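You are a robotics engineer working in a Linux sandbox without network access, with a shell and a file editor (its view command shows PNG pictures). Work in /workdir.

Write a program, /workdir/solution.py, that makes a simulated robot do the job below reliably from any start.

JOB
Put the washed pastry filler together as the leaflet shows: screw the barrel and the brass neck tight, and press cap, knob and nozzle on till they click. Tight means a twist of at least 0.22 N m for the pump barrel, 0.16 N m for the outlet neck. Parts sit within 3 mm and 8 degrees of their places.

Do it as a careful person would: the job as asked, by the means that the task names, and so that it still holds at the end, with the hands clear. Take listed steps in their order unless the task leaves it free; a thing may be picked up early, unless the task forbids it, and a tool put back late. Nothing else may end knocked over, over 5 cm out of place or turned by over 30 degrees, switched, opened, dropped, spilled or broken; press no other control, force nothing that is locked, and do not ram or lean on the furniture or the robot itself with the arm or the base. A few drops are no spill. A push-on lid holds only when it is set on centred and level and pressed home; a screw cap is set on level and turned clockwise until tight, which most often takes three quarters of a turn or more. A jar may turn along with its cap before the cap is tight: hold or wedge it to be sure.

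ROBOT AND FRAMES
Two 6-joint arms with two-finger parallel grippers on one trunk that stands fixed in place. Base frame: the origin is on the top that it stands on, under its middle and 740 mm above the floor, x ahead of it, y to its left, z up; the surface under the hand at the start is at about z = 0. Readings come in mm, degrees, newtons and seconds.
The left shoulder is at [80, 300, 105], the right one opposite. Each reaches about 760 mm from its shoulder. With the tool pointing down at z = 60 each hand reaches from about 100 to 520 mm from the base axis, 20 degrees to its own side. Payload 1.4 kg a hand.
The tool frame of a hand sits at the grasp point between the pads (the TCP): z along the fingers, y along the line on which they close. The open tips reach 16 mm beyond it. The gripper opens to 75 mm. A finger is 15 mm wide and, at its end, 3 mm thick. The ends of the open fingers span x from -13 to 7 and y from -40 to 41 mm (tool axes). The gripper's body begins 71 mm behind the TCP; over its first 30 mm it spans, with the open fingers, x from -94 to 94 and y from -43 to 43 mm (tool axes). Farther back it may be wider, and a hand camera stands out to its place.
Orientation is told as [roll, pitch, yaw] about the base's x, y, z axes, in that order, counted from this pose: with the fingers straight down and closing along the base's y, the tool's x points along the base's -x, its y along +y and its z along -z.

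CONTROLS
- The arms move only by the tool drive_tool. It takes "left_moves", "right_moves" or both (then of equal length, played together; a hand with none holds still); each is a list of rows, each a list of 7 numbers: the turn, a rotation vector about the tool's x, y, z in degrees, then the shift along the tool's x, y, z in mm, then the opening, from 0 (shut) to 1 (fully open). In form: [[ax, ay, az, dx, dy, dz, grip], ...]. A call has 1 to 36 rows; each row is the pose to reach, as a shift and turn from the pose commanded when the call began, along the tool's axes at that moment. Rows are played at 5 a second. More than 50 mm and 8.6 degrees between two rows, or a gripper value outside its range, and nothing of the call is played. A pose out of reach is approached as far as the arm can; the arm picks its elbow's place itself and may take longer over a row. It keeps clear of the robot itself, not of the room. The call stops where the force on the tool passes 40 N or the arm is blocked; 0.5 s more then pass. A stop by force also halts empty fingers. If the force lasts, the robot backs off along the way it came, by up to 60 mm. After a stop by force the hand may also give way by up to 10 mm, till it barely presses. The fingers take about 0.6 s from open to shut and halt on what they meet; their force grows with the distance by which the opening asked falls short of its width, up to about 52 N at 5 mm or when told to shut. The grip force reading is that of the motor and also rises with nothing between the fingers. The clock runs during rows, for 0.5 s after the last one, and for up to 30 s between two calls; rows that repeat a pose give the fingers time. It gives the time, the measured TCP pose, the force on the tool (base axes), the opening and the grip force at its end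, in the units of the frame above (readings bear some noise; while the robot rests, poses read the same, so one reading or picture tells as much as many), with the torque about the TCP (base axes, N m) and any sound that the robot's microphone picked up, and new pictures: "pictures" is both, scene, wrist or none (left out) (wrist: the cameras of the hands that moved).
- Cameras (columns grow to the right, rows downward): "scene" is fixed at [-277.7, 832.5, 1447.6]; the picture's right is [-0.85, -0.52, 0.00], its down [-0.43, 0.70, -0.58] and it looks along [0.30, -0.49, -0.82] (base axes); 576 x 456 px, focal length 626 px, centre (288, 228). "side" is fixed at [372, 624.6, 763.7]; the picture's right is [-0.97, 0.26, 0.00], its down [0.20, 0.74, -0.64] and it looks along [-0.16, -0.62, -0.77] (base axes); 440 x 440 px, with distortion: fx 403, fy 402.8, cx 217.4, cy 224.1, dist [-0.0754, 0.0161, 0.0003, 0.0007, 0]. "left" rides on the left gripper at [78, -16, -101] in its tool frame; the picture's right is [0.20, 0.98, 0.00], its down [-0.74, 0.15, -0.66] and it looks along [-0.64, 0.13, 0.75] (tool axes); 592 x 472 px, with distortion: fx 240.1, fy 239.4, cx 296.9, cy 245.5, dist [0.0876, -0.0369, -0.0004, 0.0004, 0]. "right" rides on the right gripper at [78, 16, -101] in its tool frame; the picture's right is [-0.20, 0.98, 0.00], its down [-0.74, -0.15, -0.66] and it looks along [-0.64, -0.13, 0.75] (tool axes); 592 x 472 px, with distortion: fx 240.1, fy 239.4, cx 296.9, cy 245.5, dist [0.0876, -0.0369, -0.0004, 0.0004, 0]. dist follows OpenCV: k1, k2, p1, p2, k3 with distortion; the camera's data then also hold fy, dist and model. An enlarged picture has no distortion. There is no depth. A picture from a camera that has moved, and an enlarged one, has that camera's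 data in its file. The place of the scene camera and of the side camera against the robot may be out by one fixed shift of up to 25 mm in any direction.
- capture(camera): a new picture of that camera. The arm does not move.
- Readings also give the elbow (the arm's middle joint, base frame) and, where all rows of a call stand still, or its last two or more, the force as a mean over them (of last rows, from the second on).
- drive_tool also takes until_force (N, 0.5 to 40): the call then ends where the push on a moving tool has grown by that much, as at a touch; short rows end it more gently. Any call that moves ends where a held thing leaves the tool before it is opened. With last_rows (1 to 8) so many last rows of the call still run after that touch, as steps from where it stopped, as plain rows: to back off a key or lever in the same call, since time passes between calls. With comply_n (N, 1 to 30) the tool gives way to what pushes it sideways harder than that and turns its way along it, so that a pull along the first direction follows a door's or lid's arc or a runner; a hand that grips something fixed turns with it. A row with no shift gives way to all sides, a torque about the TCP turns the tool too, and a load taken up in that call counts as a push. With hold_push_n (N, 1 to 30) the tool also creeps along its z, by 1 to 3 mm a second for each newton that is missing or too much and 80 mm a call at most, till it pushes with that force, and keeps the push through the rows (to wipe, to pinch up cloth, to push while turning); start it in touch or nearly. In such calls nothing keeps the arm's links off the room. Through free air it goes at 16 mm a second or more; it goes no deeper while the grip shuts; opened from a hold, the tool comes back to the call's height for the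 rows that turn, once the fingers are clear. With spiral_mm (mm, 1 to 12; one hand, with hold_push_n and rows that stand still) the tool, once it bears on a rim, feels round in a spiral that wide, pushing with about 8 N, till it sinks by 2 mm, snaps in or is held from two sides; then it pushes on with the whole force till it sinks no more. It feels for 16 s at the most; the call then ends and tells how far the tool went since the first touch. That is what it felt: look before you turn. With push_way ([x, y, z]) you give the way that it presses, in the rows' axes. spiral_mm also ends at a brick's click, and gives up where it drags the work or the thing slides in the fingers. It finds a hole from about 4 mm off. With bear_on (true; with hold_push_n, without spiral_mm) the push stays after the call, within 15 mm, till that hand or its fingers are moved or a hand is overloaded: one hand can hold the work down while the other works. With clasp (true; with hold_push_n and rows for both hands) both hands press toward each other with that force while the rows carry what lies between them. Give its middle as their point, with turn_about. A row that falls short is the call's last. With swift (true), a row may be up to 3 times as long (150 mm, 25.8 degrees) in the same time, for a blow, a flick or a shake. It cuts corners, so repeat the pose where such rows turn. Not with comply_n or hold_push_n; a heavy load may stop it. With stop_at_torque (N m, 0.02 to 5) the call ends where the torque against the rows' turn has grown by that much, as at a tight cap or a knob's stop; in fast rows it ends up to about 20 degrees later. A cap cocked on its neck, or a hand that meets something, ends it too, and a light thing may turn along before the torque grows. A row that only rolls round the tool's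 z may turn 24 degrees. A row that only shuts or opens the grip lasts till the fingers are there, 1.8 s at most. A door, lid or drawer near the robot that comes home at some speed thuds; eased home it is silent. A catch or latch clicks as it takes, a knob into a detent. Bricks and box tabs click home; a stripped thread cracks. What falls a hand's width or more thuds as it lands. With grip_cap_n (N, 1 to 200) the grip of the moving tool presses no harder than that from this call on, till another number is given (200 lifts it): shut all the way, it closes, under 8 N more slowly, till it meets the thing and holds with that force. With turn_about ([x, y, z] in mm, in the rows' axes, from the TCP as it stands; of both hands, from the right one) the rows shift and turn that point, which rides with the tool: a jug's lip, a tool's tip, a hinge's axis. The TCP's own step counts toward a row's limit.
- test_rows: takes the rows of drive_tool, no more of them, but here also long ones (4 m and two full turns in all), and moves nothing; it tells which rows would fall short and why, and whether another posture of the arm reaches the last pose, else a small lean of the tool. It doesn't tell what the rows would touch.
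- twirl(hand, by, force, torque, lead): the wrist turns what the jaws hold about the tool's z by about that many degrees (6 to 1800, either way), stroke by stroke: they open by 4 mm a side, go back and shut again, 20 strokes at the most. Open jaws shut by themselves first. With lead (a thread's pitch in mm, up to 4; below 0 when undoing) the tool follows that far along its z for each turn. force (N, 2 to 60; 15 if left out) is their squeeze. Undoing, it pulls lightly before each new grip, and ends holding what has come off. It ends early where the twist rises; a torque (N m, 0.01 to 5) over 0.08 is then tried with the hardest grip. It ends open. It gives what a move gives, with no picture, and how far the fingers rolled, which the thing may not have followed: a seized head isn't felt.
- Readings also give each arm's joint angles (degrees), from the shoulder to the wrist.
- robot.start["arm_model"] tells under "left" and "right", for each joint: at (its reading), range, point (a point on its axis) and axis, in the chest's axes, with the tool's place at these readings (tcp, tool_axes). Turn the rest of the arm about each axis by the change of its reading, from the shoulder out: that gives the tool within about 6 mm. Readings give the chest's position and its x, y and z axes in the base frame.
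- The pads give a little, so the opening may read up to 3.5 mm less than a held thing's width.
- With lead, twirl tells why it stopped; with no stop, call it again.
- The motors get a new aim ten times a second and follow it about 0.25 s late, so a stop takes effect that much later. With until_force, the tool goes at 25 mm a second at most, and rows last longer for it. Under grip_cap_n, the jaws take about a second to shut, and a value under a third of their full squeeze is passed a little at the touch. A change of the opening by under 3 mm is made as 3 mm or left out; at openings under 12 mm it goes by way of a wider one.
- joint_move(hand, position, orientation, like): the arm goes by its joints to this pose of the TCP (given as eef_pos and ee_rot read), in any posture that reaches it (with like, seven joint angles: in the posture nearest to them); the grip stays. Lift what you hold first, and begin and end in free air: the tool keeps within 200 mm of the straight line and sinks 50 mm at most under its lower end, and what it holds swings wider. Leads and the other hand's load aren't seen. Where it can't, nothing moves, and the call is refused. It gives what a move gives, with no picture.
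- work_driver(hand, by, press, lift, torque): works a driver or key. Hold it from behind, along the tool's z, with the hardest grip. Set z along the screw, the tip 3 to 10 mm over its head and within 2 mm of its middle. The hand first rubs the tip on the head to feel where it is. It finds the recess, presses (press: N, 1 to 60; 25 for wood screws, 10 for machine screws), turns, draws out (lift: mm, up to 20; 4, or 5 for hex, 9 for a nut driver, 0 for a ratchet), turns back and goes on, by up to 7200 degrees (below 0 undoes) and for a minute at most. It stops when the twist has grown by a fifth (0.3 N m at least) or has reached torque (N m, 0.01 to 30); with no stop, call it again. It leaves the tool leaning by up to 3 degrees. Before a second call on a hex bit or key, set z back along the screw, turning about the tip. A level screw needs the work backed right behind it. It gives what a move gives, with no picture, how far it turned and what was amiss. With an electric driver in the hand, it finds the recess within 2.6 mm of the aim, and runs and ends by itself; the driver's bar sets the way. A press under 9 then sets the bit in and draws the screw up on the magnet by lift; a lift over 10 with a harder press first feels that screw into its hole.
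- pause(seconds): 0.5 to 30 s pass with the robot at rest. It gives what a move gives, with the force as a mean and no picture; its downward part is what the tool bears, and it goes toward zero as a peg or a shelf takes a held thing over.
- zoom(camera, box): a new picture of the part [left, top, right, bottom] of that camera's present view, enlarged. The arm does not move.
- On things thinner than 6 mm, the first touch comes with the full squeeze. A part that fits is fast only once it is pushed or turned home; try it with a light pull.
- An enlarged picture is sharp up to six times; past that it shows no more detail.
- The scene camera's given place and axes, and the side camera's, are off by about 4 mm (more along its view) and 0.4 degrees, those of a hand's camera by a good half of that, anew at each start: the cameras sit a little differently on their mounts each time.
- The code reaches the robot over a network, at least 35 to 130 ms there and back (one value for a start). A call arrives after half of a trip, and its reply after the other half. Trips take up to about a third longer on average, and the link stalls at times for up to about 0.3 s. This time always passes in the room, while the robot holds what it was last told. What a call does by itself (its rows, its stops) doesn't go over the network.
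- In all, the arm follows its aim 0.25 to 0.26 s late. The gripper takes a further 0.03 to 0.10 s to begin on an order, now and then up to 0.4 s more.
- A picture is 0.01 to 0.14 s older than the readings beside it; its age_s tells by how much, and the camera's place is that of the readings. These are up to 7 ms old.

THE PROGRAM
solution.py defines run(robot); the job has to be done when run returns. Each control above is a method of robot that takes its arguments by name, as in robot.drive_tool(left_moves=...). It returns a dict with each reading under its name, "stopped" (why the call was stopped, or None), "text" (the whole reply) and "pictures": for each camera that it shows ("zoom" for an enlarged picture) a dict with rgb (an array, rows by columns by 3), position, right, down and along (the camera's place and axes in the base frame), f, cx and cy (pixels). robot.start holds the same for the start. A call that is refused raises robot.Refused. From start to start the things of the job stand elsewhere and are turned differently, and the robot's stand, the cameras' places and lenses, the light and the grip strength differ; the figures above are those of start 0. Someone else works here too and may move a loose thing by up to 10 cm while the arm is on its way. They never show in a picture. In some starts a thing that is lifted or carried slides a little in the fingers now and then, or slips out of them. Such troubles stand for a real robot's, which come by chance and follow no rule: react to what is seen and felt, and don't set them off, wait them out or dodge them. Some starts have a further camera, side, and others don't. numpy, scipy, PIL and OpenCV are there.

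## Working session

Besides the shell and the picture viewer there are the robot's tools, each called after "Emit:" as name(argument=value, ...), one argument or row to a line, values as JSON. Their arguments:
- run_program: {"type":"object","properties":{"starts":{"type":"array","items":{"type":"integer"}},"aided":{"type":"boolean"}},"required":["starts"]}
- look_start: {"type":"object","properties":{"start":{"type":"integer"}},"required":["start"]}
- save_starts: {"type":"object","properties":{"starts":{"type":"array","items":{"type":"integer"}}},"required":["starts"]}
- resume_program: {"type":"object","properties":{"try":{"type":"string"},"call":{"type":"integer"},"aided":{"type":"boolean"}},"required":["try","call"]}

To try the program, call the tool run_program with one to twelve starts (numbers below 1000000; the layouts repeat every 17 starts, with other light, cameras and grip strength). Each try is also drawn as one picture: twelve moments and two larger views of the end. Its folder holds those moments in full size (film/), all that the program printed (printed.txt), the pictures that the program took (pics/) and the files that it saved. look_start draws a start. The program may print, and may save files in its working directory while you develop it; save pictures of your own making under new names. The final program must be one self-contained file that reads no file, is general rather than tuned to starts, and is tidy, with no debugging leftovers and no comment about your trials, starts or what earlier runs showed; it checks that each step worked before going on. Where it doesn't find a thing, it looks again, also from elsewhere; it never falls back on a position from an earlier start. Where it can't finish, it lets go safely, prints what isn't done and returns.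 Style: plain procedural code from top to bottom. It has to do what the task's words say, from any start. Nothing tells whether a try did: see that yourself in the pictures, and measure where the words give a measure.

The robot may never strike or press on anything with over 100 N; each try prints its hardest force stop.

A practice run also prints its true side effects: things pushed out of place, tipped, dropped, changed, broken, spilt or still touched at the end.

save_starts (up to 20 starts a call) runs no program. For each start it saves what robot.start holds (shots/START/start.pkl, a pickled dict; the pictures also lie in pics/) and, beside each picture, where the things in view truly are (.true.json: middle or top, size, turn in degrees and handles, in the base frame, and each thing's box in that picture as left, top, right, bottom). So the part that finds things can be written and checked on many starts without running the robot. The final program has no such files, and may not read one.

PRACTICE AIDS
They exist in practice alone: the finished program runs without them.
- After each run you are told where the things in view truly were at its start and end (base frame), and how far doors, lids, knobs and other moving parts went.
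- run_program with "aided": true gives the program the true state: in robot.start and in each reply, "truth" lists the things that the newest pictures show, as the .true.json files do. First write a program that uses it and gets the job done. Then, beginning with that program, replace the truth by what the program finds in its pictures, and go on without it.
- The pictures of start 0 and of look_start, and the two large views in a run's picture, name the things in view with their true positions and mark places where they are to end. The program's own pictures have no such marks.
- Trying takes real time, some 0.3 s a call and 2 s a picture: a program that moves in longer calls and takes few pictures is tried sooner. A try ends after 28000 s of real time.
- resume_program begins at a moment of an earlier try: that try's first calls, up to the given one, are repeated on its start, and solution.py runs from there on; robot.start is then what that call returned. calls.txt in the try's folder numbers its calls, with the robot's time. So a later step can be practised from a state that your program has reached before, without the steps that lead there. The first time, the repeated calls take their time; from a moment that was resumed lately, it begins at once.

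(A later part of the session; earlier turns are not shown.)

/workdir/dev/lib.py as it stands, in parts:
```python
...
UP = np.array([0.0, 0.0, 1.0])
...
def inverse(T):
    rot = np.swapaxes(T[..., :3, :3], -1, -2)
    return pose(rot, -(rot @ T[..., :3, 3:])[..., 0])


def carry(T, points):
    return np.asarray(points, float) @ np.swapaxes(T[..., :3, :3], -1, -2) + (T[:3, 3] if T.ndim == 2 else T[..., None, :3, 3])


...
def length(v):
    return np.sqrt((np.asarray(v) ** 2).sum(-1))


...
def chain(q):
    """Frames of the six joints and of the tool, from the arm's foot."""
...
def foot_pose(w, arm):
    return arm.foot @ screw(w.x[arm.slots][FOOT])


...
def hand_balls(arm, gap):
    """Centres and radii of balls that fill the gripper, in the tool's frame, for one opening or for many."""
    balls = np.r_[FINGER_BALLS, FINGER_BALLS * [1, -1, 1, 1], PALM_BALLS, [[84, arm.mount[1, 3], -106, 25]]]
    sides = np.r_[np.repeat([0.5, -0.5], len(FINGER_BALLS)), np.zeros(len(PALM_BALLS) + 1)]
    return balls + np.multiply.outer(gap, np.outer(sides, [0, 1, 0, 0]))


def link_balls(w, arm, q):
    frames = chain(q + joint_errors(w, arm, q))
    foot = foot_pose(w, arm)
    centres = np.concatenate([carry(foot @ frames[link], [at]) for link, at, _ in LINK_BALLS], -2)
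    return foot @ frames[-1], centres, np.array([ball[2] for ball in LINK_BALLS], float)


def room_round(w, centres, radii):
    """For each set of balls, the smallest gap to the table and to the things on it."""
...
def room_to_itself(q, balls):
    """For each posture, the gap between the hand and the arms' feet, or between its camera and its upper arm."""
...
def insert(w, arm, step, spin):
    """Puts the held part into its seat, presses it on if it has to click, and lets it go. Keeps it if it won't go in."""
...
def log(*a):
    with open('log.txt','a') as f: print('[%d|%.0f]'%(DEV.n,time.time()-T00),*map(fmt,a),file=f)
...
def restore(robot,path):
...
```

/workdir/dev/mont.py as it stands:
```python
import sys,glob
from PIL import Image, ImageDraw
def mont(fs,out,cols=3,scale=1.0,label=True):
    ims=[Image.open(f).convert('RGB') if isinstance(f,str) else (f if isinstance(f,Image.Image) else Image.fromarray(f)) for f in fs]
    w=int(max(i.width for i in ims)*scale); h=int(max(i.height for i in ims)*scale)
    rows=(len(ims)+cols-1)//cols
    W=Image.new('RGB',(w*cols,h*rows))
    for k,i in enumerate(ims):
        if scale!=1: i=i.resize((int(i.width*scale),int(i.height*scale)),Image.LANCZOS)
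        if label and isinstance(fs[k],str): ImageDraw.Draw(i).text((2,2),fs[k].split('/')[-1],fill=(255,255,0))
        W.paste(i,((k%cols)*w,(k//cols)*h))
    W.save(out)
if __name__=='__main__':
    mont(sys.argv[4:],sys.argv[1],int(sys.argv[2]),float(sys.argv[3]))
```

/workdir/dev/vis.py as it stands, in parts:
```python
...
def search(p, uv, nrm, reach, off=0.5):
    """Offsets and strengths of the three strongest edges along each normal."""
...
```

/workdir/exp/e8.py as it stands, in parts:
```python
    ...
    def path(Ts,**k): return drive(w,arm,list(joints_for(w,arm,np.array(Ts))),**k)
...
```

View /tmp/m.png

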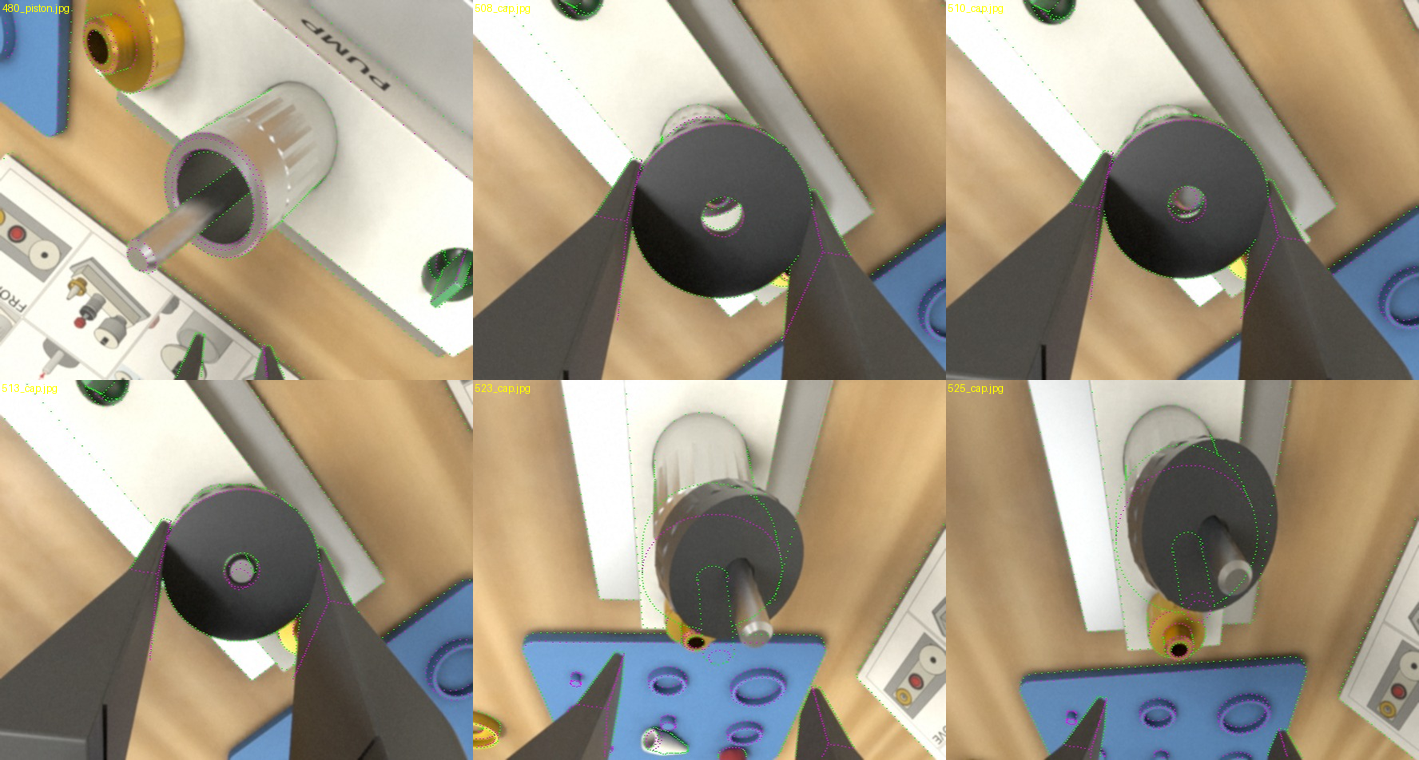

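```bash
cd /workdir && cat > dev/downs.py <<'E'
import sys,re,glob
want=sys.argv[1].split(',')
for f in sorted(sum([glob.glob('/workdir/runs/%s*/log.txt'%p) for p in sys.argv[2:]],[])):
    cur=None; out={}
    for l in open(f):
        m=re.search(r'== CP \d+ (\w+)',l)
        if m: cur=m.group(1)
        if cur in want:
            t=l.split('] ',1)[1].strip()
            if t.startswith('down'): out.setdefault(cur,[]).append('down '+t[5:])
            elif t.startswith('depth'): out.setdefault(cur,[]).append('d'+t.split()[1])
            elif t.startswith('press'): out.setdefault(cur,[]).append('p'+t.split()[1]+t[t.rindex('['):])
            elif t.startswith('HEARD'): out.setdefault(cur,[]).append('SNAP')
            elif t.startswith('STOP'): out.setdefault(cur,[]).append('STOP')
            elif t.startswith('plan'): out.setdefault(cur,[]).append(' '.join(t.split()[2:5:2]))
            elif t.startswith(('LOOSE','SLI')): out.setdefault(cur,[]).append(t[:7])
    for k,v in out.items(): print(f.split('/')[-2][2:].replace('start',''),k,*v)
E
python3 dev/downs.py cap 024 026
```

```text
4_17 cap right 20 d5.95 down 111.55 [-4.6 1.0 13.2] p10[1.7 -4.3 5.6] p18[1.4 -4.4 1.4] p25[0.8 -5.1 -1.0] p32[0.8 -6.1 -3.0] SNAP p10[0.3 0.6 -2.0]
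4_23 cap right -20 STOP right 20 d6.30 STOP down 114.82 [-3.9 -1.7 -2.1] p10[-2.4 2.1 6.8] p18[-3.0 1.9 3.8] p25[-3.9 1.6 2.1] SNAP p32[-2.0 -0.8 -5.6]
4_25 cap right 20 d9.10 down 106.04 [-0.6 0.0 1.4] SNAP p10[0.7 -1.0 -2.0]
4_30 cap right -20 d7.28 down 105.24 [4.2 2.4 4.3] SNAP p10[-0.6 -0.6 -1.8]
4_31 cap right 20 d10.41 down 104.89 [0.3 3.3 8.3] SNAP p10[-0.4 -1.0 -1.7]
6_36 cap right -20 d7.42 down 105.17 [2.5 -0.5 1.9] SNAP p10[-0.2 0.4 -1.5]
6_37 cap right 30 d6.99 down 106.01 [1.0 -1.0 1.3] SNAP p10[-0.8 -0.3 -1.3]
6_38 cap right -20 d8.28 down 111.72 [-0.6 -2.4 14.3] SNAP p10[0.20 0.95 -0.87]
6_39 cap left 20 d4.18 down 111.67 [-4.5 -1.6 14.3] p10[4.9 5.2 3.6] p18[4.4 5.5 -0.3] p25[2.6 6.7 -4.2] p32[1.9 7.5 -5.7] LOOSE
6_40 cap right -20 right 20 d6.34 down 106.38 [0.6 -0.2 1.7] SNAP p10[0.21 0.38 -0.31]
6_41 cap right 20 d5.98 down 110.16 [0.5 -0.5 2.5] SNAP p10[0.3 -0.6 -1.8]
6_44 cap left -10 d6.78 down 105.48 [3.1 -3.6 6.0] SNAP p10[-0.2 0.5 -1.4]
6_45 cap right -20 d9.37 down 109.97 [-0.2 -0.1 10.5] SNAP p10[0.1 -0.3 -1.9]
6_46 cap left -10 d7.73 STOP down 113.96 [-3.5 0.5 -2.7] SNAP p10[-0.4 0.0 -1.0]
6_49 cap right 20 d8.57 down 105.23 [3.6 0.8 6.3] SNAP p10[-0.9 -0.0 -1.5]
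6_50 cap right -10 d8.15 down 104.64 [1.7 1.5 9.7] SNAP p10[-0.5 0.6 -1.5]
```

```bash
cd /workdir && python3 dev/downs.py knob 026; python3 dev/downs.py nozzle 026;  python3 dev/downs.py piston 026
```

```text
6_36 knob right -20 d5.85 down 142.74 [3.6 1.7 4.8] SNAP p10[0.0 0.4 -1.4]
6_37 knob right -30 d-0.44 d7.34 down 143.36 [3.0 4.6 3.5] p10[0.81 -0.23 -0.32] SNAP p18[0.9 -0.1 -2.4]
6_38 knob right -20 d7.70 down 143.75 [3.1 3.4 6.3] p10[1.7 1.6 0.3] SNAP p18[1.5 1.4 -2.1] p10[1.0 0.3 -2.7] p18[0.8 1.4 -7.9] p25[0.2 2.7 -13.1] STOP p32[2.7 1.3 -4.8]
6_40 knob right -150 left 51 d7.18 down 143.23 [-0.7 -4.2 5.1] p10[2.0 0.4 -0.9] p18[2.7 1.1 -2.8] SNAP p25[1.9 0.6 -4.7]
6_41 knob left -30 d7.99 down 143.54 [1.8 -2.3 6.1] p10[1.8 -0.8 -0.5] SNAP p18[1.4 -0.3 -5.3]
6_44 knob left -20 d5.76 down 142.82 [2.5 -2.0 6.5] SNAP p10[0.1 -0.1 -1.8]
6_45 knob right -30 d7.23 down 142.97 [3.1 3.5 4.3] p10[0.9 1.1 -1.3] SNAP p18[0.6 0.4 -6.1]
6_46 knob left -20 d-0.79 d5.41 down 143.08 [2.7 -0.2 7.8] SNAP p10[0.33 0.63 -0.50]
6_49 knob right -30 d7.52 down 143.15 [2.8 3.2 3.6] p10[1.4 0.7 -0.6] SNAP p18[0.9 0.1 -3.4]
6_50 knob right -20 d9.13 down 142.52 [1.4 2.2 8.8] SNAP p10[1.0 0.4 -1.6]
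6_36 nozzle right -114 right 58 d1.33 d3.68 down 78.81 [-4.6 -9.5 7.1] p10[-0.8 0.4 2.8] p18[-1.4 0.2 0.8] SNAP p25[-1.7 0.0 -3.1]
6_37 nozzle right 51 d0.64 d0.63 d-0.85 d3.45 down 78.60 [0.1 -2.9 6.2] p10[-0.9 0.3 1.9] p18[-1.0 0.5 0.1] SNAP p25[-1.4 0.3 -3.3]
6_38 nozzle right 114 right 58 right 58 right 58 right 58 left -114 STOP right 51 d2.62 d4.57 down 79.63 [-4.3 -0.8 5.8] p10[-0.0 -0.4 3.7] p18[-0.1 -1.0 2.1] SNAP p25[-0.5 -1.7 -1.7]
6_40 nozzle right 58 d2.39 d2.94 down 79.95 [-0.8 -3.0 4.9] p10[-1.4 0.4 3.5] p18[-2.0 -0.0 1.0] SNAP p25[-2.1 -0.6 -2.6]
6_41 nozzle right 58 d1.15 d3.56 down 79.57 [-4.3 -0.5 5.1] p10[0.0 0.1 2.2] p18[-0.15 0.21 0.32] SNAP p25[-0.2 0.4 -3.0]
6_44 nozzle right 58 STOP d-1.09 d-4.69 d-4.52 d2.18 d5.80 down 80.91 [-5.5 -8.5 5.6] p10[-1.9 -1.4 3.7] p18[-2.5 -1.5 1.8] SNAP p25[-3.4 -2.0 -2.2]
6_45 nozzle right -122 left 58 d2.71 down 79.81 [-2.1 1.1 5.6] p10[0.2 2.1 2.1] p18[-0.1 2.9 -0.4] SNAP p25[-0.2 3.1 -3.6]
6_46 nozzle right -58 d4.40 down 77.57 [-3.6 -3.8 8.4] SNAP p10[0.4 -0.1 -3.7]
6_49 nozzle right 114 right 58 right 58 right 58 right 51 right 58 left -114 right 51 d3.15 down 78.66 [0.6 -3.5 6.3] p10[-1.3 0.5 1.9] SNAP p18[-1.4 0.3 -2.6]
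6_50 nozzle right -114 right 58 d2.09 d3.26 down 79.13 [-6.8 -4.9 7.2] p10[-1.1 0.7 3.2] SNAP p18[-1.9 0.8 -1.2]
6_36 piston right 90 left 58 right -30 d6.74 down 39.92 [2.5 1.2 3.9]
6_37 piston right -30 d7.74 down 40.92 [3.8 3.5 1.3]
6_38 piston right -30 d7.88 down 41.75 [2.9 2.2 5.0]
6_39 piston left -37 d6.50 down 41.17 [2.0 -0.9 3.5]
6_40 piston right -30 d7.64 down 41.46 [2.2 1.2 0.8]
6_41 piston right -30 d6.60 down 40.18 [3.2 4.4 1.5]
6_43 piston right -66 right -37 right -30 right -44 SLID [1 SLID [1 d-0.59 SLID [- d-0.25 d-0.97 d0.45 d0.35 d0.53 d1.10 d3.28 STOP down 101.09 [-3.4 -3.3 -0.9] LOOSE
6_44 piston left -30 d6.77 down 41.57 [1.1 -0.9 1.6]
6_45 piston right -30 d6.42 down 40.01 [4.3 4.2 1.6]
6_46 piston left 90 STOP SLIPPED left 58 STOP left 58 d7.55 down 41.71 [-1.9 -1.0 6.1]
6_49 piston right -30 d8.53 down 40.19 [4.0 2.3 3.6]
6_50 piston right -30 d7.35 down 41.10 [3.1 2.1 1.1]
```

```bash
cd /workdir && for p in ball cage gasket barrel neck collar hopper cover; do python3 dev/downs.py $p 026 | sed 's/down \([0-9.]*\) \[[^]]*\]/D\1/g; s/right /r/g; s/left /l/g' | awk '{$2=""; printf "%s;", $0}' | sed "s/^/$p: /; s/6_//g"; echo; echo; done
```

```text
ball: 36  l0 D51.15 2 lean D51.56;37  l0 D50.66 2 lean D50.57;38  l0 D50.19 2 lean 2 lean D49.65;39  l0 D50.54 2 lean D50.17;40  l0 D50.64 2 lean D52.70;41  l0 D50.28 2 lean D52.13;43  l0 D50.57 2 lean D49.71;44  l0 D49.92 2 lean D50.93;45  l0 D49.31 2 lean D53.72;46  l0 D50.24 2 lean D51.08;49  l0 D50.06 2 lean D50.10;50  r-10 D49.75 2 lean D50.55;

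cage: 36  l114 SLID [- l58 d7.61 D31.84;37  l0 d7.12 D32.62;38  l114 l58 d6.09 D34.36;39  l0 d-0.18 d-0.27 d-0.22 d-0.22 d-0.08 d-0.09 d-0.24 d-0.18 d-0.14 d5.72 D32.16;40  l0 d3.76 D34.67;41  l-10 d6.99 D32.15;43  l0 d7.45 D33.15;44  l-66 l0 d5.97 D32.12;45  l-114 r58 STOP r58 r58 r58 d4.09 D32.51;46  l0 d6.45 D32.32;49  l0 d6.38 D31.45;50  r-10 d7.72 D31.88;

gasket: 36  l10 D51.72;37  l0 D52.57;38  l0 D50.25;39  l0 D52.20;40  l10 D51.22;41  l-10 D51.26;43  l-10 D52.41;44  l0 D51.08;45  l0 D51.72;46  l0 D51.75;49  l0 D52.59;50  r-10 D52.08;

barrel: 36  r-114 r-58 d4.60 D44.82 STOP;37  r-114 l44 SLID [0 d5.38 D44.94 STOP;38  r44 d5.18 D44.33 STOP;39  l-20 d5.23 D45.19 STOP;40  r-20 d4.71 D44.81 STOP;41  r-90 l44 d1.47 d5.01 D44.86 STOP;43  r-58 r-58 d4.75 D44.39 STOP;44  r-30 d0.17 d0.43 d0.35 d5.39 D44.52 STOP;45  r-114 l44 d5.99 D44.09 STOP;46  r-58 d-0.15 d0.67 d-0.89 d4.33 D44.14 STOP;49  r-90 l44 d5.75 D44.77 STOP;50  r44 r37 d5.28 D45.30 STOP;

neck: 36  r58 d4.32 D45.43 STOP;37  r-58 d5.23 D44.39 STOP;38  l51 l51 d-0.57 d-0.00 d-0.68 d0.10 d-0.03 d-0.14 d-0.01 d-0.08 d-0.32 d0.14 d0.03 d0.08 l44 d3.67 D44.93 STOP;39  l-90 l-58 d4.71 D45.48 STOP;40  r44 d3.75 D45.67 STOP;41  r51 d4.65 D45.73 STOP;43  r51 d3.97 D45.79 STOP;44  r44 d4.04 D47.07 STOP;45  r-114 r-58 d0.50 d0.72 d-0.15 d4.77 D45.53 STOP;46  l44 STOP SLIPPED l44 d3.72 D46.18 STOP;49  r90 r44 d3.87 D45.47 STOP STOP;50  r90 r44 d3.90 D45.68 STOP;

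collar: 36  r20 d7.20 D74.26;37  r-20 d7.49 D75.70;38  r-30 d6.14 D73.30;40  r20 d6.17 D74.18;41  r10 d8.18 D73.65;44  r20 r20 d6.73 D76.74;45  r20 d8.30 D73.61;46  l-10 d6.34 D76.32;49  r20 d6.74 D75.01;50  r10 d8.38 D73.13;

hopper: 36  l-30 d5.58 D40.64;37  l-30 d6.41 D39.28;38  l-30 d-1.86 d-1.85 d-1.77 d-1.71 d-1.69 d-1.76 d7.28 D40.68;40  l-30 d6.84 D40.81;41  l-30 d8.61 D39.68;44  l-30 d6.37 D40.12;45  l-30 d6.40 D40.90;46  l-30 d8.62 D39.40;49  l-30 d5.52 D41.10;50  l-30 d8.74 D40.86;

cover: 36  l-20 d6.85 D122.64;37  l-20 d1.84 d6.77 D122.95;38  l-10 d5.93 D121.91;40  l-20 d6.89 D120.81;41  l-20 d6.81 D120.63;44  l-10 d5.78 D121.42;45  l-20 d6.77 D120.03;46  l-20 d5.26 D121.79;49  l-10 d7.01 D120.86;50  l-30 d6.22 D121.33;
```

```bash
cd /workdir && for s in 38 49; do awk '/DONE knob/{f=1} /DONE nozzle/{f=0} f' runs/026_start$s/log.txt | grep -v "  reach\|slid?\|== CP" | cut -c1-170 | head -42; echo; done
```

```text
[786|3007] DONE knob
[791|3024] inspect nozzle [280.6 -130.5 10.4] 0.82 [ 0.8 -1.1  2.1] tilt 101/101
[791|3032] plan nozzle right lean 114 G [10.5 0.0 8.4] first 31.79 last inf onward 48.70 48
[794|3047]   see nozzle (0.89 0.97 1.07 [-1.5 1.3 0.5 0.1 -0.3 0.2]) 0 [ 0.7 -0.5  2.7] tilt 101/101
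[797|3051]   see nozzle (0.74 1 1.02 [0.30 -0.10 0.55 -0.01 -0.01 -0.01]) 1 [ 1.2 -0.7  2.2] tilt 101/101
[801|3062]   close nozzle [0.1 1.8 -0.1 -0.5 0.3 0.2]
[802|3067]   gap 22.00 23.00
[804|3073]   see nozzle (0.74 0.70 5.69 [3.5 0.4 2.9 -1.6 1.3 -0.2]) 2 [ 0.5 -0.1  2.4] tilt 102/102
[804|3073]   set down [130.0 -73.0 15.1] 0 48.50
[806|3084]   see nozzle (0.76 0.70 0.08 [0.18 0.12 0.01 0.13 0.03 0.02]) 0 [ 2.7 -4.1  3.1] tilt 103/104
[817|3113] inspect nozzle [128.8 -101.6 11.5] 0.70 [ 1.1 -2.7  4. ] tilt 101/101
[817|3114] plan nozzle right lean 58 G [8.8 0.0 18.7] first 12.99 last 12.54 onward 12.54 0
[820|3120]   see nozzle (0.39 1 0.66 [-0.06 -0.79 0.88 -0.09 -0.12 -0.01]) 1 [ 1.8 -3.3  4. ] tilt 101/101
[823|3124]   see nozzle (0.36 1 4.87 [-0.3 1.2 0.4 0.4 -0.1 0.1]) 1 [ 2.2 -2.7  3.9] tilt 100/101
[829|3137] inspect nozzle [130.0 -101.3 12.9] 0.72 [-0.  -2.9  3.6] tilt 101/101
[829|3138] plan nozzle right lean 58 G [8.8 0.0 18.7] first 17.89 last 12.53 onward 12.53 0
[832|3147]   see nozzle (0.39 1 0.84 [-0.3 -0.4 1.1 0.2 -0.3 -0.0]) 1 [ 1.  -3.2  3.8] tilt 101/101
[836|3152]   see nozzle (0.36 1 2.94 [-0.10 0.83 0.70 0.11 -0.00 0.06]) 1 [ 1.5 -2.6  3.6] tilt 101/101
[842|3166] inspect nozzle [130.0 -100.4 12.6] 0.70 [ 0.4 -2.9  3.5] tilt 101/101
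[842|3171] plan nozzle right lean 58 G [8.8 0.0 18.7] first 33.20 last 12.54 onward 12.54 8
[845|3185]   see nozzle (0.39 1 0.45 [-0.46 -0.23 0.73 -0.00 -0.16 -0.01]) 1 [ 1.1 -3.1  3.8] tilt 101/101
[851|3194]   see nozzle (0.35 1 4.35 [0.2 1.1 0.6 0.1 -0.1 0.1]) 1 [ 1.6 -2.5  3.5] tilt 100/101
[857|3206] inspect nozzle [130.1 -100.3 12.6] 0.66 [ 0.7 -2.2  4. ] tilt 101/101
[857|3213] plan nozzle right lean 58 G [8.8 0.0 18.7] first 57.84 last 12.54 onward 12.54 48
[860|3225]   see nozzle (0.39 1 0.66 [0.3 -0.6 1.0 -0.2 -0.2 0.0]) 1 [ 1.4 -2.6  3.6] tilt 100/101
[863|3229]   see nozzle (0.37 1 2.38 [-0.09 0.84 0.28 0.41 -0.02 0.03]) 1 [ 1.8 -2.2  3.6] tilt 100/101
[869|3243] inspect nozzle [130.3 -100.4 12.6] 0.70 [ 0.2 -2.8  3.4] tilt 101/101
[869|3250] plan nozzle left lean -114 G [-9.6 0.0 6.6] first 10.60 last inf onward 70.52 48
[874|3271]   see nozzle (0.52 1 2.32 [1.4 -2.3 0.1 0.1 0.5 -0.1]) 0 [ 0.4 -3.7  2.6] tilt 101/101
[879|3278]   see nozzle (0.35 1 0.32 [0.09 -0.54 0.32 0.02 -0.04 -0.02]) 0 [ 0.5 -3.8  2.5] tilt 101/101
[880|3280]   close nozzle [-0.0 -0.3 -1.1 0.1 -0.2 -0.2]
[881|3282]   gap 20.60 23.00
[883|3288]   see nozzle (0.65 0.78 0.22 [-0.37 -0.26 0.21 -0.20 0.10 -0.18]) 0 [ 0.6 -4.2  2.1] tilt 101/101
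[883|3289]   set down [130.0 127.0 15.1] 0 70.44
[885|3298]   see nozzle (0.54 0.78 0.04 [-0.05 -0.06 -0.00 -0.02 -0.07 -0.03]) 0 [-0.  -2.8  6.3] tilt 101/101
[887|3306] STOP drive_tool stopped in row 4 (left hand): the force on the tool changed by as much as was asked; the commanded pose now li
[893|3319] inspect nozzle [128.9 100.1 15.8] 0.62 [-2.1 -2.9  5.6] tilt 102/101
[893|3320] plan nozzle right lean 51 G [7.9 0.0 19.7] first 18.09 last 11.52 onward 11.52 0
[897|3339]   see nozzle (0.57 1 8.32 [5.1 0.4 0.8 1.5 -4.7 0.1]) 1 [-1.8 -3.3  3.1] tilt 97/101
[902|3347]   see nozzle (0.49 1 6.06 [0.4 -0.1 0.6 -1.2 0.1 0.1]) 1 [-1.5 -3.   2.7] tilt 97/101
[903|3349]   close nozzle [0.43 0.26 -0.58 0.15 -0.09 0.54]
[904|3352]   gap 20.60 23.00

[548|2339] DONE knob
[553|2357] inspect nozzle [325.4 -134.1 11.9] 0.76 [1.  0.3 1.1] tilt 117/117
[553|2367] plan nozzle right lean 114 G [10.5 0.0 8.4] first 12.60 last inf onward 48.84 48
[556|2387]   see nozzle (0.77 0.91 0.52 [0.07 -0.08 0.85 -0.03 -0.60 -0.00]) 2 [0.1 0.2 0.9] tilt 117/117
[560|2393]   see nozzle (0.76 0.90 0.09 [0.25 -0.00 -0.07 0.02 -0.23 0.01]) 1 [0.2 0.2 0.8] tilt 116/117
[561|2396]   close nozzle [-0.47 0.40 0.55 -0.08 -0.04 0.33]
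[562|2400]   gap 22.00 23.00
[564|2406]   see nozzle (0.76 0.68 0.11 [0.44 -0.04 -0.46 -0.30 -0.51 0.01]) 2 [-0.3  0.6  0.9] tilt 116/117
[564|2406]   set down [130.0 -73.0 15.1] 0 48.60
[566|2423]   see nozzle (0.68 0.68 0.03 [0.08 0.07 -0.04 0.09 -0.08 0.02]) 0 [ 2.2 -0.2  1.8] tilt 101/103
[577|2450] inspect nozzle [129.4 -101.6 10.4] 0.74 [ 1.  -1.3  1.1] tilt 101/101
[577|2451] plan nozzle right lean 58 G [8.8 0.0 18.7] first 13.86 last 12.47 onward 12.47 0
[580|2459]   see nozzle (0.37 1 0.17 [0.35 -0.10 0.45 0.06 -0.13 0.01]) 2 [ 1.3 -1.4  0.9] tilt 101/101
[590|2479] inspect nozzle [126.7 -101.1 9.6] 0.69 [ 0.6 -1.4  0.9] tilt 101/101
[590|2480] plan nozzle right lean 58 G [8.8 0.0 18.7] first 19.19 last 12.46 onward 12.46 0
[593|2488]   see nozzle (0.37 1 0.13 [0.15 -0.10 0.45 0.08 -0.19 0.00]) 2 [ 1.  -1.5  1. ] tilt 101/101
[603|2509] inspect nozzle [126.6 -100.7 9.7] 0.69 [ 0.8 -1.5  0.9] tilt 101/101
[603|2515] plan nozzle right lean 58 G [8.8 0.0 18.7] first 34.50 last 12.47 onward 12.47 8
[606|2527]   see nozzle (0.38 1 0.10 [0.39 -0.03 0.25 0.22 -0.35 0.00]) 2 [ 0.9 -1.6  0.9] tilt 101/101
[616|2545] inspect nozzle [126.5 -100.6 9.6] 0.70 [ 1.2 -1.5  0.7] tilt 101/101
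[616|2553] plan nozzle right lean 51 G [9.9 0.0 21.3] first 58.87 last 11.30 onward 11.30 48
[619|2568]   see nozzle (0.43 1 0.12 [0.29 0.44 0.12 0.00 -0.22 0.03]) 1 [ 1.3 -1.1  1. ] tilt 101/101
[622|2573]   see nozzle (0.33 1 0.05 [0.07 0.04 -0.04 0.07 0.06 0.01]) 2 [ 1.3 -1.   0.9] tilt 101/101
[631|2593] inspect nozzle [127.1 -101.0 9.6] 0.70 [ 1.  -0.7  0.8] tilt 101/101
[631|2601] plan nozzle right lean 58 G [8.8 0.0 18.7] first 58.68 last 12.47 onward 12.47 48
[634|2614]   see nozzle (0.38 1 0.03 [0.28 -0.02 0.04 0.03 -0.17 0.00]) 2 [ 1.  -0.8  1. ] tilt 100/101
[644|2634] inspect nozzle [126.3 -100.7 9.7] 0.69 [ 0.8 -0.8  0.7] tilt 101/101
[644|2641] plan nozzle left lean -114 G [-9.6 0.0 10.6] first 11.17 last inf onward 75.65 48
[649|2656]   see nozzle (0.52 1 1.04 [-1.0 0.6 -1.1 0.2 -0.0 0.0]) 0 [ 0.3 -0.7  1.9] tilt 101/101
[653|2661]   see nozzle (0.38 1 0.17 [-0.09 0.27 -0.19 -0.11 -0.05 0.01]) 0 [ 0.2 -0.6  2. ] tilt 101/101
[657|2665]   close nozzle [0.3 -0.3 1.4 0.2 0.1 -0.2]
[658|2667]   gap 20.90 23.00
[660|2670]   see nozzle (0.58 0.82 0.39 [-1.3 0.0 -0.1 0.0 0.0 0.0]) 1 [-0.4 -0.2  0.9] tilt 101/101
[660|2671]   set down [130.0 127.0 15.1] 0 77.82
[662|2678]   see nozzle (0.62 0.82 0.01 [-0.04 -0.02 -0.05 -0.04 0.02 -0.00]) 1 [-1.9 -0.6  0.4] tilt 101/101
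[672|2695] inspect nozzle [129.5 100.7 9.6] 0.73 [-1.  -1.3  1.2] tilt 101/101
[672|2702] plan nozzle right lean 51 G [9.9 0.0 21.3] first 61.34 last 11.30 onward 11.30 48
[676|2716]   see nozzle (0.70 1 1.76 [-0.4 0.5 1.7 0.1 -0.1 0.0]) 1 [ 0.5 -0.9  1.2] tilt 101/101
[679|2720]   see nozzle (0.69 1 0.54 [0.01 -0.11 0.34 -0.14 0.09 0.01]) 1 [ 0.7 -0.9  1.1] tilt 101/101
[682|2722]   close nozzle [-0.32 0.35 0.49 -0.23 -0.17 0.60]
[683|2724]   gap 21.70 23.00
[685|2727]   see nozzle (0.50 0.82 0.65 [-1.8 0.3 0.4 -0.1 1.6 -0.1]) 1 [ 0.3 -0.2  1.1] tilt 103/103
```

```bash
cd /workdir && grep -n "" runs/026_start49/log.txt | awk -F'[][|]' '$2>=564 && $2<=600' | cut -d: -f2- | grep -v "slid?" | cut -c1-150; sed -n '/^57[89] /p;/^58[0-6] /p' runs/026_start49/q.txt | awk '{print $1,$2,$13,$14,$15,$16,$17,$18,$19,"F",$20,$21,$22}'; sed -n '578,586p' runs/026_start49/calls.txt | cut -c1-260
```

```text
[564|2406]   see nozzle (0.76 0.68 0.11 [0.44 -0.04 -0.46 -0.30 -0.51 0.01]) 2 [-0.3  0.6  0.9] tilt 116/117
[564|2406]   set down [130.0 -73.0 15.1] 0 48.60
[566|2423]   see nozzle (0.68 0.68 0.03 [0.08 0.07 -0.04 0.09 -0.08 0.02]) 0 [ 2.2 -0.2  1.8] tilt 101/103
[567|2428]    reach [-1.1 -0.6 -0.6]
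[568|2430]    reach [-0.91 -0.44 -0.83]
[569|2432]    reach [-0.4 1.2 -0.4]
[570|2434]    reach [-0.46 0.75 -0.45]
[573|2442] == CP 573 nozzle 
[577|2450] inspect nozzle [129.4 -101.6 10.4] 0.74 [ 1.  -1.3  1.1] tilt 101/101
[577|2451] plan nozzle right lean 58 G [8.8 0.0 18.7] first 13.86 last 12.47 onward 12.47 0
[580|2459]   see nozzle (0.37 1 0.17 [0.35 -0.10 0.45 0.06 -0.13 0.01]) 2 [ 1.3 -1.4  0.9] tilt 101/101
[581|2461]    reach [-1.6 -0.6 -1.4]
[582|2463]    reach [-3.9 -5.5 -2.3]
[583|2464]    reach [-3.1 -5.6 -3.2]
[584|2465]    reach [-2.3 -4.9 -2.6]
[585|2466]    reach [-1.3 -4.7 -2.5]
[586|2468] == CP 586 nozzle 
[590|2479] inspect nozzle [126.7 -101.1 9.6] 0.69 [ 0.6 -1.4  0.9] tilt 101/101
[590|2480] plan nozzle right lean 58 G [8.8 0.0 18.7] first 19.19 last 12.46 onward 12.46 0
[593|2488]   see nozzle (0.37 1 0.13 [0.15 -0.10 0.45 0.08 -0.19 0.00]) 2 [ 1.  -1.5  1. ] tilt 101/101
[594|2490]    reach [-0.10 -0.83 -0.18]
[595|2492]    reach [-2.5 -3.3 -1.7]
[596|2493]    reach [-2.2 -3.0 -2.0]
[597|2494]    reach [-2.2 -2.7 -1.6]
[598|2496]    reach [2.8 5.9 2.7]
[599|2497] == CP 599 nozzle 
578 drive_tool 73.3 -38.0 0.0 138.5 57.6 97.5 49.8 F 0.8 1.3 1.9
579 drive_tool 60.2 -39.9 0.0 150.9 30.3 67.2 -26.7 F 0.2 1.7 1.2
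581 drive_tool 59.9 -39.6 0.0 150.7 31.7 66.1 -28.0 F -2.4 0.1 -2.6
582 drive_tool 59.9 -38.3 0.0 155.8 26.6 66.2 -28.0 F 0.0 -0.8 14.5
583 drive_tool 59.7 -37.8 0.0 155.7 26.5 66.2 -27.8 F 0.0 -3.8 15.0
584 drive_tool 59.9 -38.1 0.0 155.7 26.3 66.8 -27.4 F 0.7 -4.7 15.7
585 drive_tool 59.6 -38.1 0.0 155.7 26.1 66.8 -27.3 F -0.4 -5.6 15.4
586 drive_tool 59.8 -40.6 0.0 151.0 25.7 66.5 -27.7 F -1.3 -1.0 -2.2
578 1070.9 s drive_tool
579 1074.1 s drive_tool
580 1074.2 s zoom
581 1075.4 s drive_tool
582 1077.2 s drive_tool
583 1078.2 s drive_tool
584 1079.3 s drive_tool
585 1080.3 s drive_tool
586 1081.7 s drive_tool
```

```bash
cd /workdir && cat dev/surv.py | head -40; cat > /tmp/t1.py <<'E'
import sys; sys.path.insert(0,'/workdir/dev')
from surv import *
def qs(run):
    out={}
    for l in open('/workdir/runs/%s/q.txt'%run):
        v=l.split(); x=np.array(v[2:],float); out[int(v[0])]=x
    return out
w=restore(None,'/workdir/runs/026_start49/cp/0586.pkl')
Q=qs('026_start49'); arm=w.arms['right']; print(arm.q,Q[586][10:17])
for n in (581,582,585):
    r=Q[n][10:17]; q=np.array([r[0],r[1],r[3],r[4],r[5]-90,r[6]])
    if n==581: sg=np.sign(arm.q)*np.sign([Q[586][10],Q[586][11],Q[586][13],Q[586][14],Q[586][15]-90,Q[586][16]])
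    q=q*sg
    T,links,rad=link_balls(w,arm,q[None]); balls=hand_balls(arm,40)
    C=carry(T[0],balls[:,:3]); print(n,q,'tcp',T[0,:3,3],'z',T[0,:3,2],'x',T[0,:3,0])
    g=room_round(w,C[None],balls[:,3])[0]; i=np.argsort(g)[:3]; print(' room',g[i],balls[i],C[i])
    g=room_round(w,links,rad)[0]; print(' links',g, links[0])
    print(' self',room_to_itself(q[None],balls))
    fr=chain(q); L=carry(inverse(foot_pose(w,arm)),C); r_=np.hypot(L[:,0],L[:,1])-balls[:,3]; i=np.argsort(r_)[:4]; print(' radial to foot',r_[i],L[i],balls[i])
    U=carry(inverse(fr[1]),L); d=length(U-np.clip(U,0,264*UP))-balls[:,3]; i=np.argsort(d)[:4]; print(' upper arm',d[i],U[i],balls[i])
E
python3 /tmp/t1.py
```

```text
from lib import *
from mont import mont
import glob
def world_from(x,P,things,arms):
    w=Bag(robot=None,arms=arms,things={},x=x,P=P)
    for i,name in enumerate(NAMES):
        kind=name.rstrip(' 2'); w.things[name]=Bag(name=name,kind=kind,body=SHAPES[kind],colour=LOOKS[kind][0],slots=np.arange(6)+72+6*i,T=things.get(name),holder=None,fitted=False,tried=[],not_at=[],fast=False)
    w.base=w.things['base']; w.things['stand'].T=np.eye(4)
    n=72+6*len(NAMES); w.x=np.r_[x,np.zeros(n-len(x))]; w.P=np.pad(P,(0,n-len(P))); return w
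def survey_of(d,name='survey'):
    x,P,things,arms,pics,TR=pickle.load(open(f'/workdir/runs/{d}/{name}.pkl','rb')); w=world_from(x,P,things,arms); TRUE.clear(); TRUE.update(TR)
    for p in pics:
        p.rgb=cv2.imdecode(p.png,1).astype(np.float32)/255; p.lab=cv2.cvtColor(p.rgb,cv2.COLOR_RGB2Lab); p.colour=None; p.rgb8=cv2.imdecode(p.png,1); l=np.log(p.rgb+.02); p.chroma=(l[...,::2]-l[...,1:2]-getattr(p,'cast',0)).astype(np.float16); p.arm=arms[p.arm]; p.q=p.q.copy()
    w.pics=pics; return w
def state(d,n):
    x,P,things,arms,an,shot,TR=pickle.load(open(f'/workdir/runs/{d}/st/%03d.pkl'%n,'rb')); w=world_from(x,P,{k:v['T'] for k,v in things.items()},arms); TRUE.clear(); TRUE.update(TR)
    for k,v in things.items(): w.things[k].holder=arms.get(v['holder']); w.things[k].fitted=v['fitted']
    for a in arms.values(): a.load=w.things.get(a.load)
    shot=dict(shot,rgb=cv2.imdecode(shot['rgb'],1)); w.robot=Bag(capture=lambda camera:{'pictures':{camera:shot}})
    return w,picture(w,arms[an])
[ 59.88 -40.46 150.96  25.65 -23.44 -27.73] [ 59.8 -40.6   0.  151.   25.7  66.5 -27.7]
581 [ 59.9 -39.6 150.7  31.7 -23.9 -28. ] tcp [125.18 -95.    63.57] z [-0.04  0.67 -0.74] x [ 0.04 -0.74 -0.67]
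 room [18.83 28.39 29.83] [[  84.     16.28 -106.     25.  ]
 [   5.39  -21.61   14.5     1.61]
 [   5.39   21.61   14.5     1.61]] [[ 116.05 -229.16   85.32]
 [ 146.39  -88.08   49.14]
 [ 103.23  -90.36   49.32]]
 links [44.93 54.   49.   59.   64.   54.   57.   59.  ] [[  40.4  -334.13  175.43]
 [  11.13 -384.18  244.26]
 [ -16.2  -430.89  308.51]
 [  25.46 -356.48  334.06]
 [  67.87 -282.14  305.75]
 [ 107.11 -213.46  274.63]
 [ 144.8  -147.18  257.71]
 [ 130.01 -174.44  216.07]]
 self [12.43]
 radial to foot [ 66.29  96.35 115.25 132.97] [[ 55.91  72.17  18.67]
 [ 71.67  94.19  45.58]
 [ 71.07 112.71  62.35]
 [ 70.48 131.24  79.13]] [[  84.     16.28 -106.     25.  ]
 [  50.      0.   -112.     22.  ]
 [  25.      0.   -112.     18.  ]
 [   0.      0.   -112.     16.  ]]
 upper arm [ 49.93  76.65  97.26 118.5 ] [[ 40.07 -12.18 -62.13]
 [ 77.99 -14.77 -58.58]
 [100.8   -4.96 -55.68]
 [123.62   4.84 -52.78]] [[  84.     16.28 -106.     25.  ]
 [  50.      0.   -112.     22.  ]
 [  25.      0.   -112.     18.  ]
 [   0.      0.   -112.     16.  ]]
582 [ 59.9 -38.3 155.8  26.6 -23.8 -28. ] tcp [123.07 -99.99  37.26] z [-0.04  0.66 -0.75] x [ 0.03 -0.75 -0.66]
 room [7.89 8.89 9.89] [[  5.39 -21.61  14.5    1.61]
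 [  2.02 -21.61  14.5    1.61]
 [ -1.36 -21.61  14.5    1.61]] [[144.15 -93.39  22.48]
 [144.05 -90.85  24.71]
 [143.95 -88.32  26.93]]
 links [46.23 54.   49.   59.   64.   54.   57.   59.  ] [[  41.16 -332.75  176.73]
 [  12.65 -381.41  246.86]
 [ -13.96 -426.83  312.32]
 [  28.94 -350.47  328.21]
 [  69.64 -279.39  290.56]
 [ 107.03 -214.22  250.83]
 [ 144.54 -148.29  232.21]
 [ 129.29 -176.35  191.27]]
 self [16.99]
 radial to foot [ 61.13  91.77 111.   129.08] [[ 53.44  67.55  -4.8 ]
 [ 69.48  90.09  21.51]
 [ 69.07 108.95  37.91]
 [ 68.65 127.81  54.31]] [[  84.     16.28 -106.     25.  ]
 [  50.      0.   -112.     22.  ]
 [  25.      0.   -112.     18.  ]
 [   0.      0.   -112.     16.  ]]
 upper arm [ 55.66  73.98  91.06 109.8 ] [[ 22.81 -12.36 -76.38]
 [ 60.73 -14.93 -72.8 ]
 [ 83.54  -5.11 -69.92]
 [106.35   4.7  -67.03]] [[  84.     16.28 -106.     25.  ]
 [  50.      0.   -112.     22.  ]
 [  25.      0.   -112.     18.  ]
 [   0.      0.   -112.     16.  ]]
585 [ 59.6 -38.1 155.7  26.1 -23.2 -27.3] tcp [126.21 -99.12  37.82] z [-0.03  0.66 -0.75] x [ 0.01 -0.75 -0.66]
 room [11.39 11.89 12.39] [[  5.39 -21.61  14.5    1.61]
 [  2.02 -21.61  14.5    1.61]
 [  5.39  21.61  14.5    1.61]] [[147.45 -92.94  23.11]
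 [147.4  -90.4   25.34]
 [104.26 -94.26  23.64]]
 links [46.42 54.   49.   59.   64.   54.   57.   59.  ] [[  41.12 -332.44  176.92]
 [  12.48 -380.75  247.25]
 [ -14.26 -425.83  312.89]
 [  29.06 -349.67  328.64]
 [  70.1  -278.87  290.84]
 [ 107.8  -213.95  250.98]
 [ 145.71 -148.1   232.89]
 [ 130.45 -175.84  191.73]]
 self [17.41]
 radial to foot [ 62.16  92.74 112.13 130.32] [[ 53.77  68.59  -4.48]
 [ 70.2   90.76  21.9 ]
 [ 70.13 109.61  38.32]
 [ 70.06 128.46  54.75]] [[  84.     16.28 -106.     25.  ]
 [  50.      0.   -112.     22.  ]
 [  25.      0.   -112.     18.  ]
 [   0.      0.   -112.     16.  ]]
 upper arm [ 56.3   74.84  92.18 111.08] [[ 24.17 -11.67 -76.74]
 [ 62.03 -14.62 -72.92]
 [ 84.93  -5.02 -70.  ]
 [107.83   4.57 -67.08]] [[  84.     16.28 -106.     25.  ]
 [  50.      0.   -112.     22.  ]
 [  25.      0.   -112.     18.  ]
 [   0.      0.   -112.     16.  ]]
```

```bash
cd /workdir && cat > dev/lg.sh <<'E'
#!/bin/bash
# lg.sh RUN FROM TO [all]
awk -F'[][|]' -v a=$2 -v b=$3 '$2>=a && $2<=b' /workdir/runs/$1/log.txt | if [ -z "$4" ]; then grep -v "  reach\|slid?"; else cat; fi | sed 's/|[0-9]*\]/]/; s/  */ /g' | cut -c1-150
E
chmod +x dev/lg.sh; grep -n "DONE\|STOP" runs/026_start38/log.txt | cut -c1-110 | tr '\n' ' ' | sed 's/drive_tool stopped in//g' | cut -c1-1500; echo; awk '/DONE barrel/{f=1} /DONE neck/{f=0} f' runs/026_start38/log.txt | grep -v "  reach\|slid?\|turn " | sed 's/|[0-9]*\]/]/; s/  */ /g' | cut -c1-130 | head -64
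```

```text
45:[105|367] DONE ball 84:[229|770] DONE ball 2 143:[288|1032] DONE cage 190:[381|1356] DONE gasket 239:[453|1757] STOP  row 6 (left hand): the torque grew by the amount asked; the commande 244:[464|1788] DONE barrel 411:[643|2677] STOP  row 15 (right hand): the torque grew by the amount asked; the comman 416:[658|2725] DONE neck 453:[695|2806] DONE piston 490:[732|2888] DONE cap 538:[781|2995] STOP  row 3 (left hand): the force on the tool passed its limit at 42 N (t 542:[786|3007] DONE knob 613:[887|3306] STOP  row 4 (left hand): the force on the tool changed by as much as was a 652:[930|3442] DONE nozzle 679:[961|3524] DONE collar 758:[1021|3671] DONE hopper 787:[1052|3720] DONE cover 

[464] DONE barrel
[464] == CP 464 neck 
[469] inspect neck [444.4 -106.6 14.1] 0.46 [ 1.4 1.1 -2.6] tilt 89/90
[469] plan neck left lean 51 G [7.9 0.0 30.7] first 21.50 last 15.13 onward 15.13 0
[473] see neck (0.11 1 4.01 [-2.0 2.5 -2.1 -0.7 -1.6 0.5]) 0 [1.4 1.1 1.2] tilt 89/90
[474] == CP 474 neck 
[479] inspect neck [442.3 -104.9 16.2] 0.64 [ 0.7 0.9 -2. ] tilt 89/90
[479] plan neck left lean 51 G [7.9 0.0 30.7] first 26.49 last 15.13 onward 15.13 0
[483] see neck (0.42 1 11.32 [5.8 -5.3 1.7 -0.1 -0.6 -0.8]) 0 [-1. 0.1 -0.2] tilt 89/90
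[488] see neck (0.46 1 3.24 [1.0 -0.0 0.8 -0.5 0.6 -0.1]) 0 [-0.8 -0. -0.5] tilt 89/90
[492] close neck [-0.23 -0.80 -0.33 0.12 -0.01 0.00]
[493] gap 29.30 32.00
[495] see neck (0.64 0.88 0.24 [-0.48 0.01 0.86 -0.21 0.41 0.05]) 0 [-0. -1.6 -2.3] tilt 90/90
[498] see neck (0.63 0.88 0.15 [-0.10 0.15 0.16 0.19 0.08 0.02]) 1 [-3.4 -0.2 -0.4] tilt 1/1
[498] over seat [2.0 0.9 1.2 0.7 0.3 0.2]
[503] see neck (0.61 0.88 0.05 [0.02 0.09 0.00 0.13 0.01 0.01]) 1 [-2.9 0.6 -0.3] tilt 0/1
[503] over seat [1.9 0.2 1.2 -0.0 -0.2 -0.0]
[507] == CP 507 neck held 111
[509] see neck (0.62 0.88 0.03 [-0.04 0.06 -0.01 0.08 0.03 0.00]) 1 [0.1 0.1 1. ] tilt 1/1
[509] depth -0.57 [-0.7 -3.2 2.5] [-0.09 -0.04 -0.37 -0.41 0.01 0.19]
[511] see neck (0.62 0.88 0.02 [-0.01 0.05 0.01 0.05 0.03 0.00]) 1 [0.2 0.3 0.5] tilt 2/2
[511] depth -0.00 [-2.8 3.2 6.1] [-0.13 -0.07 -0.38 -0.48 -0.22 0.07]
[513] see neck (0.64 0.88 0.01 [-0.03 -0.02 0.03 -0.02 0.01 -0.00]) 1 [-0.1 -0.1 1.1] tilt 2/2
[513] depth -0.68 [-0.2 -1.4 2.5] [-0.08 -0.06 -0.41 -0.39 0.09 0.10]
[516] see neck (0.63 0.88 0.01 [0.09 0.03 -0.00 0.04 -0.12 0.00]) 1 [-2.7 0.1 0.1] tilt 1/1
[516] over seat [1.0 1.6 0.7 0.2 -0.6 -0.0]
[519] == CP 519 neck held 111
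[521] see neck (0.63 0.88 0.01 [-0.05 -0.02 -0.02 -0.03 0.07 -0.00]) 1 [0.4 0.5 0.4] tilt 1/1
[521] depth 0.10 [-1.4 -0.2 4.7] [-0.12 -0.05 -0.40 -0.46 -0.22 0.21]
[523] see neck (0.63 0.88 0.06 [-0.07 -0.08 0.05 -0.11 0.09 -0.00]) 1 [0.5 0.5 0.5] tilt 1/1
[523] depth -0.03 [-2.3 -1.0 7.8] [-0.20 -0.17 -0.39 -0.39 -0.41 0.12]
[525] see neck (0.63 0.88 0.01 [-0.01 0.04 -0.00 0.06 0.00 0.00]) 1 [ 0.5 -0.4 0.6] tilt 1/1
[525] depth -0.14 [0.3 -0.9 3.3] [-0.01 -0.01 -0.37 -0.44 -0.12 0.28]
[527] see neck (0.63 0.88 0.02 [0.04 -0.01 0.08 -0.02 -0.09 0.00]) 1 [-3.4 0.5 -0.6] tilt 1/1
[527] over seat [0.81 0.28 0.95 0.11 -0.52 -0.10]
[530] see neck (0.61 0.88 0.05 [0.07 0.01 -0.13 0.04 -0.05 -0.00]) 1 [-3.3 0. -0.2] tilt 0/1
[530] over seat [0.30 0.38 0.29 0.16 -0.38 -0.10]
[534] == CP 534 neck held 111
[536] see neck (0.62 0.88 0.02 [-0.05 0.03 0.04 0.03 0.07 0.00]) 1 [0.2 0.3 0.5] tilt 1/1
[536] depth -0.01 [-1.6 -1.5 3.5] [-0.12 -0.03 -0.40 -0.45 -0.11 0.11]
[538] see neck (0.63 0.88 0.01 [-0.06 -0.03 0.03 -0.04 0.09 -0.00]) 1 [0.2 0.3 0.5] tilt 2/2
[538] depth -0.08 [-2.1 1.2 6.2] [-0.24 -0.13 -0.41 -0.48 -0.37 -0.02]
[540] see neck (0.64 0.88 0.00 [0.03 0.00 0.03 0.02 -0.06 -0.00]) 1 [-0.1 -0.3 -0.2] tilt 2/1
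[540] depth -0.32 [-0.1 0.5 2.7] [-0.02 -0.04 -0.38 -0.47 -0.09 0.26]
[543] see neck (0.62 0.88 0.01 [0.04 0.00 -0.07 -0.00 -0.06 0.00]) 1 [-3.2 0.2 -0.7] tilt 1/1
[543] over seat [0.47 0.12 0.82 -0.05 -0.46 -0.03]
[546] == CP 546 neck held 111
[548] see neck (0.61 0.88 0.00 [-0.00 0.01 -0.03 0.03 0.03 -0.00]) 1 [0. 0.1 0.3] tilt 1/1
[548] depth 0.14 [-1.8 1.1 3.2] [-0.12 -0.09 -0.40 -0.40 -0.13 0.18]
[550] see neck (0.64 0.88 0.00 [-0.03 -0.01 0.03 -0.00 0.05 -0.00]) 1 [ 0.2 -0.1 0.4] tilt 2/2
[550] depth 0.03 [-2.6 -4.1 6.8] [-0.20 -0.15 -0.42 -0.37 -0.40 0.11]
[552] see neck (0.63 0.88 0.02 [0.03 0.05 -0.00 0.05 -0.06 0.00]) 1 [0.6 0.3 0.4] tilt 1/1
[552] depth 0.08 [-0.4 -3.0 1.5] [-0.07 0.03 -0.37 -0.45 -0.10 0.26]
[553] set down [132.6 -122.3 15.8] 0 2.19
[555] see neck (0.59 0.88 0.22 [-0.15 -0.12 0.19 -0.17 0.12 -0.01]) 0 [ 2.8 -2.9 2.3] tilt 88/88
[561] == CP 561 neck 
[566] inspect neck [130.3 -101.6 16.4] 0.57 [-0.1 -3.6 3.9] tilt 90/90
[566] plan neck left lean 44 G [1.4 0.0 25.9] first 7.84 last 12.98 onward 12.98 0
[570] see neck (0.51 1 3.97 [2.1 0.6 -2.3 -0.5 -1.0 0.0]) 0 [ 1.6 -3.7 2.5] tilt 89/90
[577] see neck (0.49 1 1.32 [0.04 0.54 -0.61 0.53 -0.22 0.01]) 0 [ 1.9 -3.8 2.5] tilt 89/90
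[581] close neck [-1.6 -0.3 0.4 -0.0 -0.4 -0.2]
[582] gap 29.30 32.00
[584] see neck (0.65 0.88 0.02 [0.17 0.03 -0.21 0.15 -0.00 0.01]) 1 [ 2.2 -2.1 1.3] tilt 89/90
[588] see neck (0.72 0.88 0.04 [-0.03 0.08 -0.04 0.09 0.07 -0.02]) 2 [-2. -0.1 0.8] tilt 1/1
```

```bash
cd /workdir && python3 dev/mont.py /tmp/m.png 3 0.8 runs/026_start38/ov/{473_neck,498_neck,503_neck,509_neck,530_neck,588_neck}.jpg; dev/lg.sh 026_start38 586 600 | grep -v turn
```

```text
[588] see neck (0.72 0.88 0.04 [-0.03 0.08 -0.04 0.09 0.07 -0.02]) 2 [-2. -0.1 0.8] tilt 1/1
[588] over seat [0.1 1.3 -0.7 0.9 0.3 -0.4]
[591] see neck (0.72 0.88 0.04 [-0.12 0.03 0.08 0.02 0.13 -0.01]) 2 [-2. 0.1 0.4] tilt 0/0
[591] over seat [1.4 0.7 -1.1 0.2 -0.3 0.0]
[595] == CP 595 neck held 108
[597] see neck (0.74 0.88 0.02 [-0.05 0.03 0.08 0.01 0.05 -0.01]) 1 [ 0.2 -0.2 0.8] tilt 0/0
[597] depth 3.67 [-0.2 -1.9 3.3] [-0.03 -0.16 -0.25 -0.24 0.16 0.21]
[598] down 44.93 [-1.2 5.8 -1.6]
```

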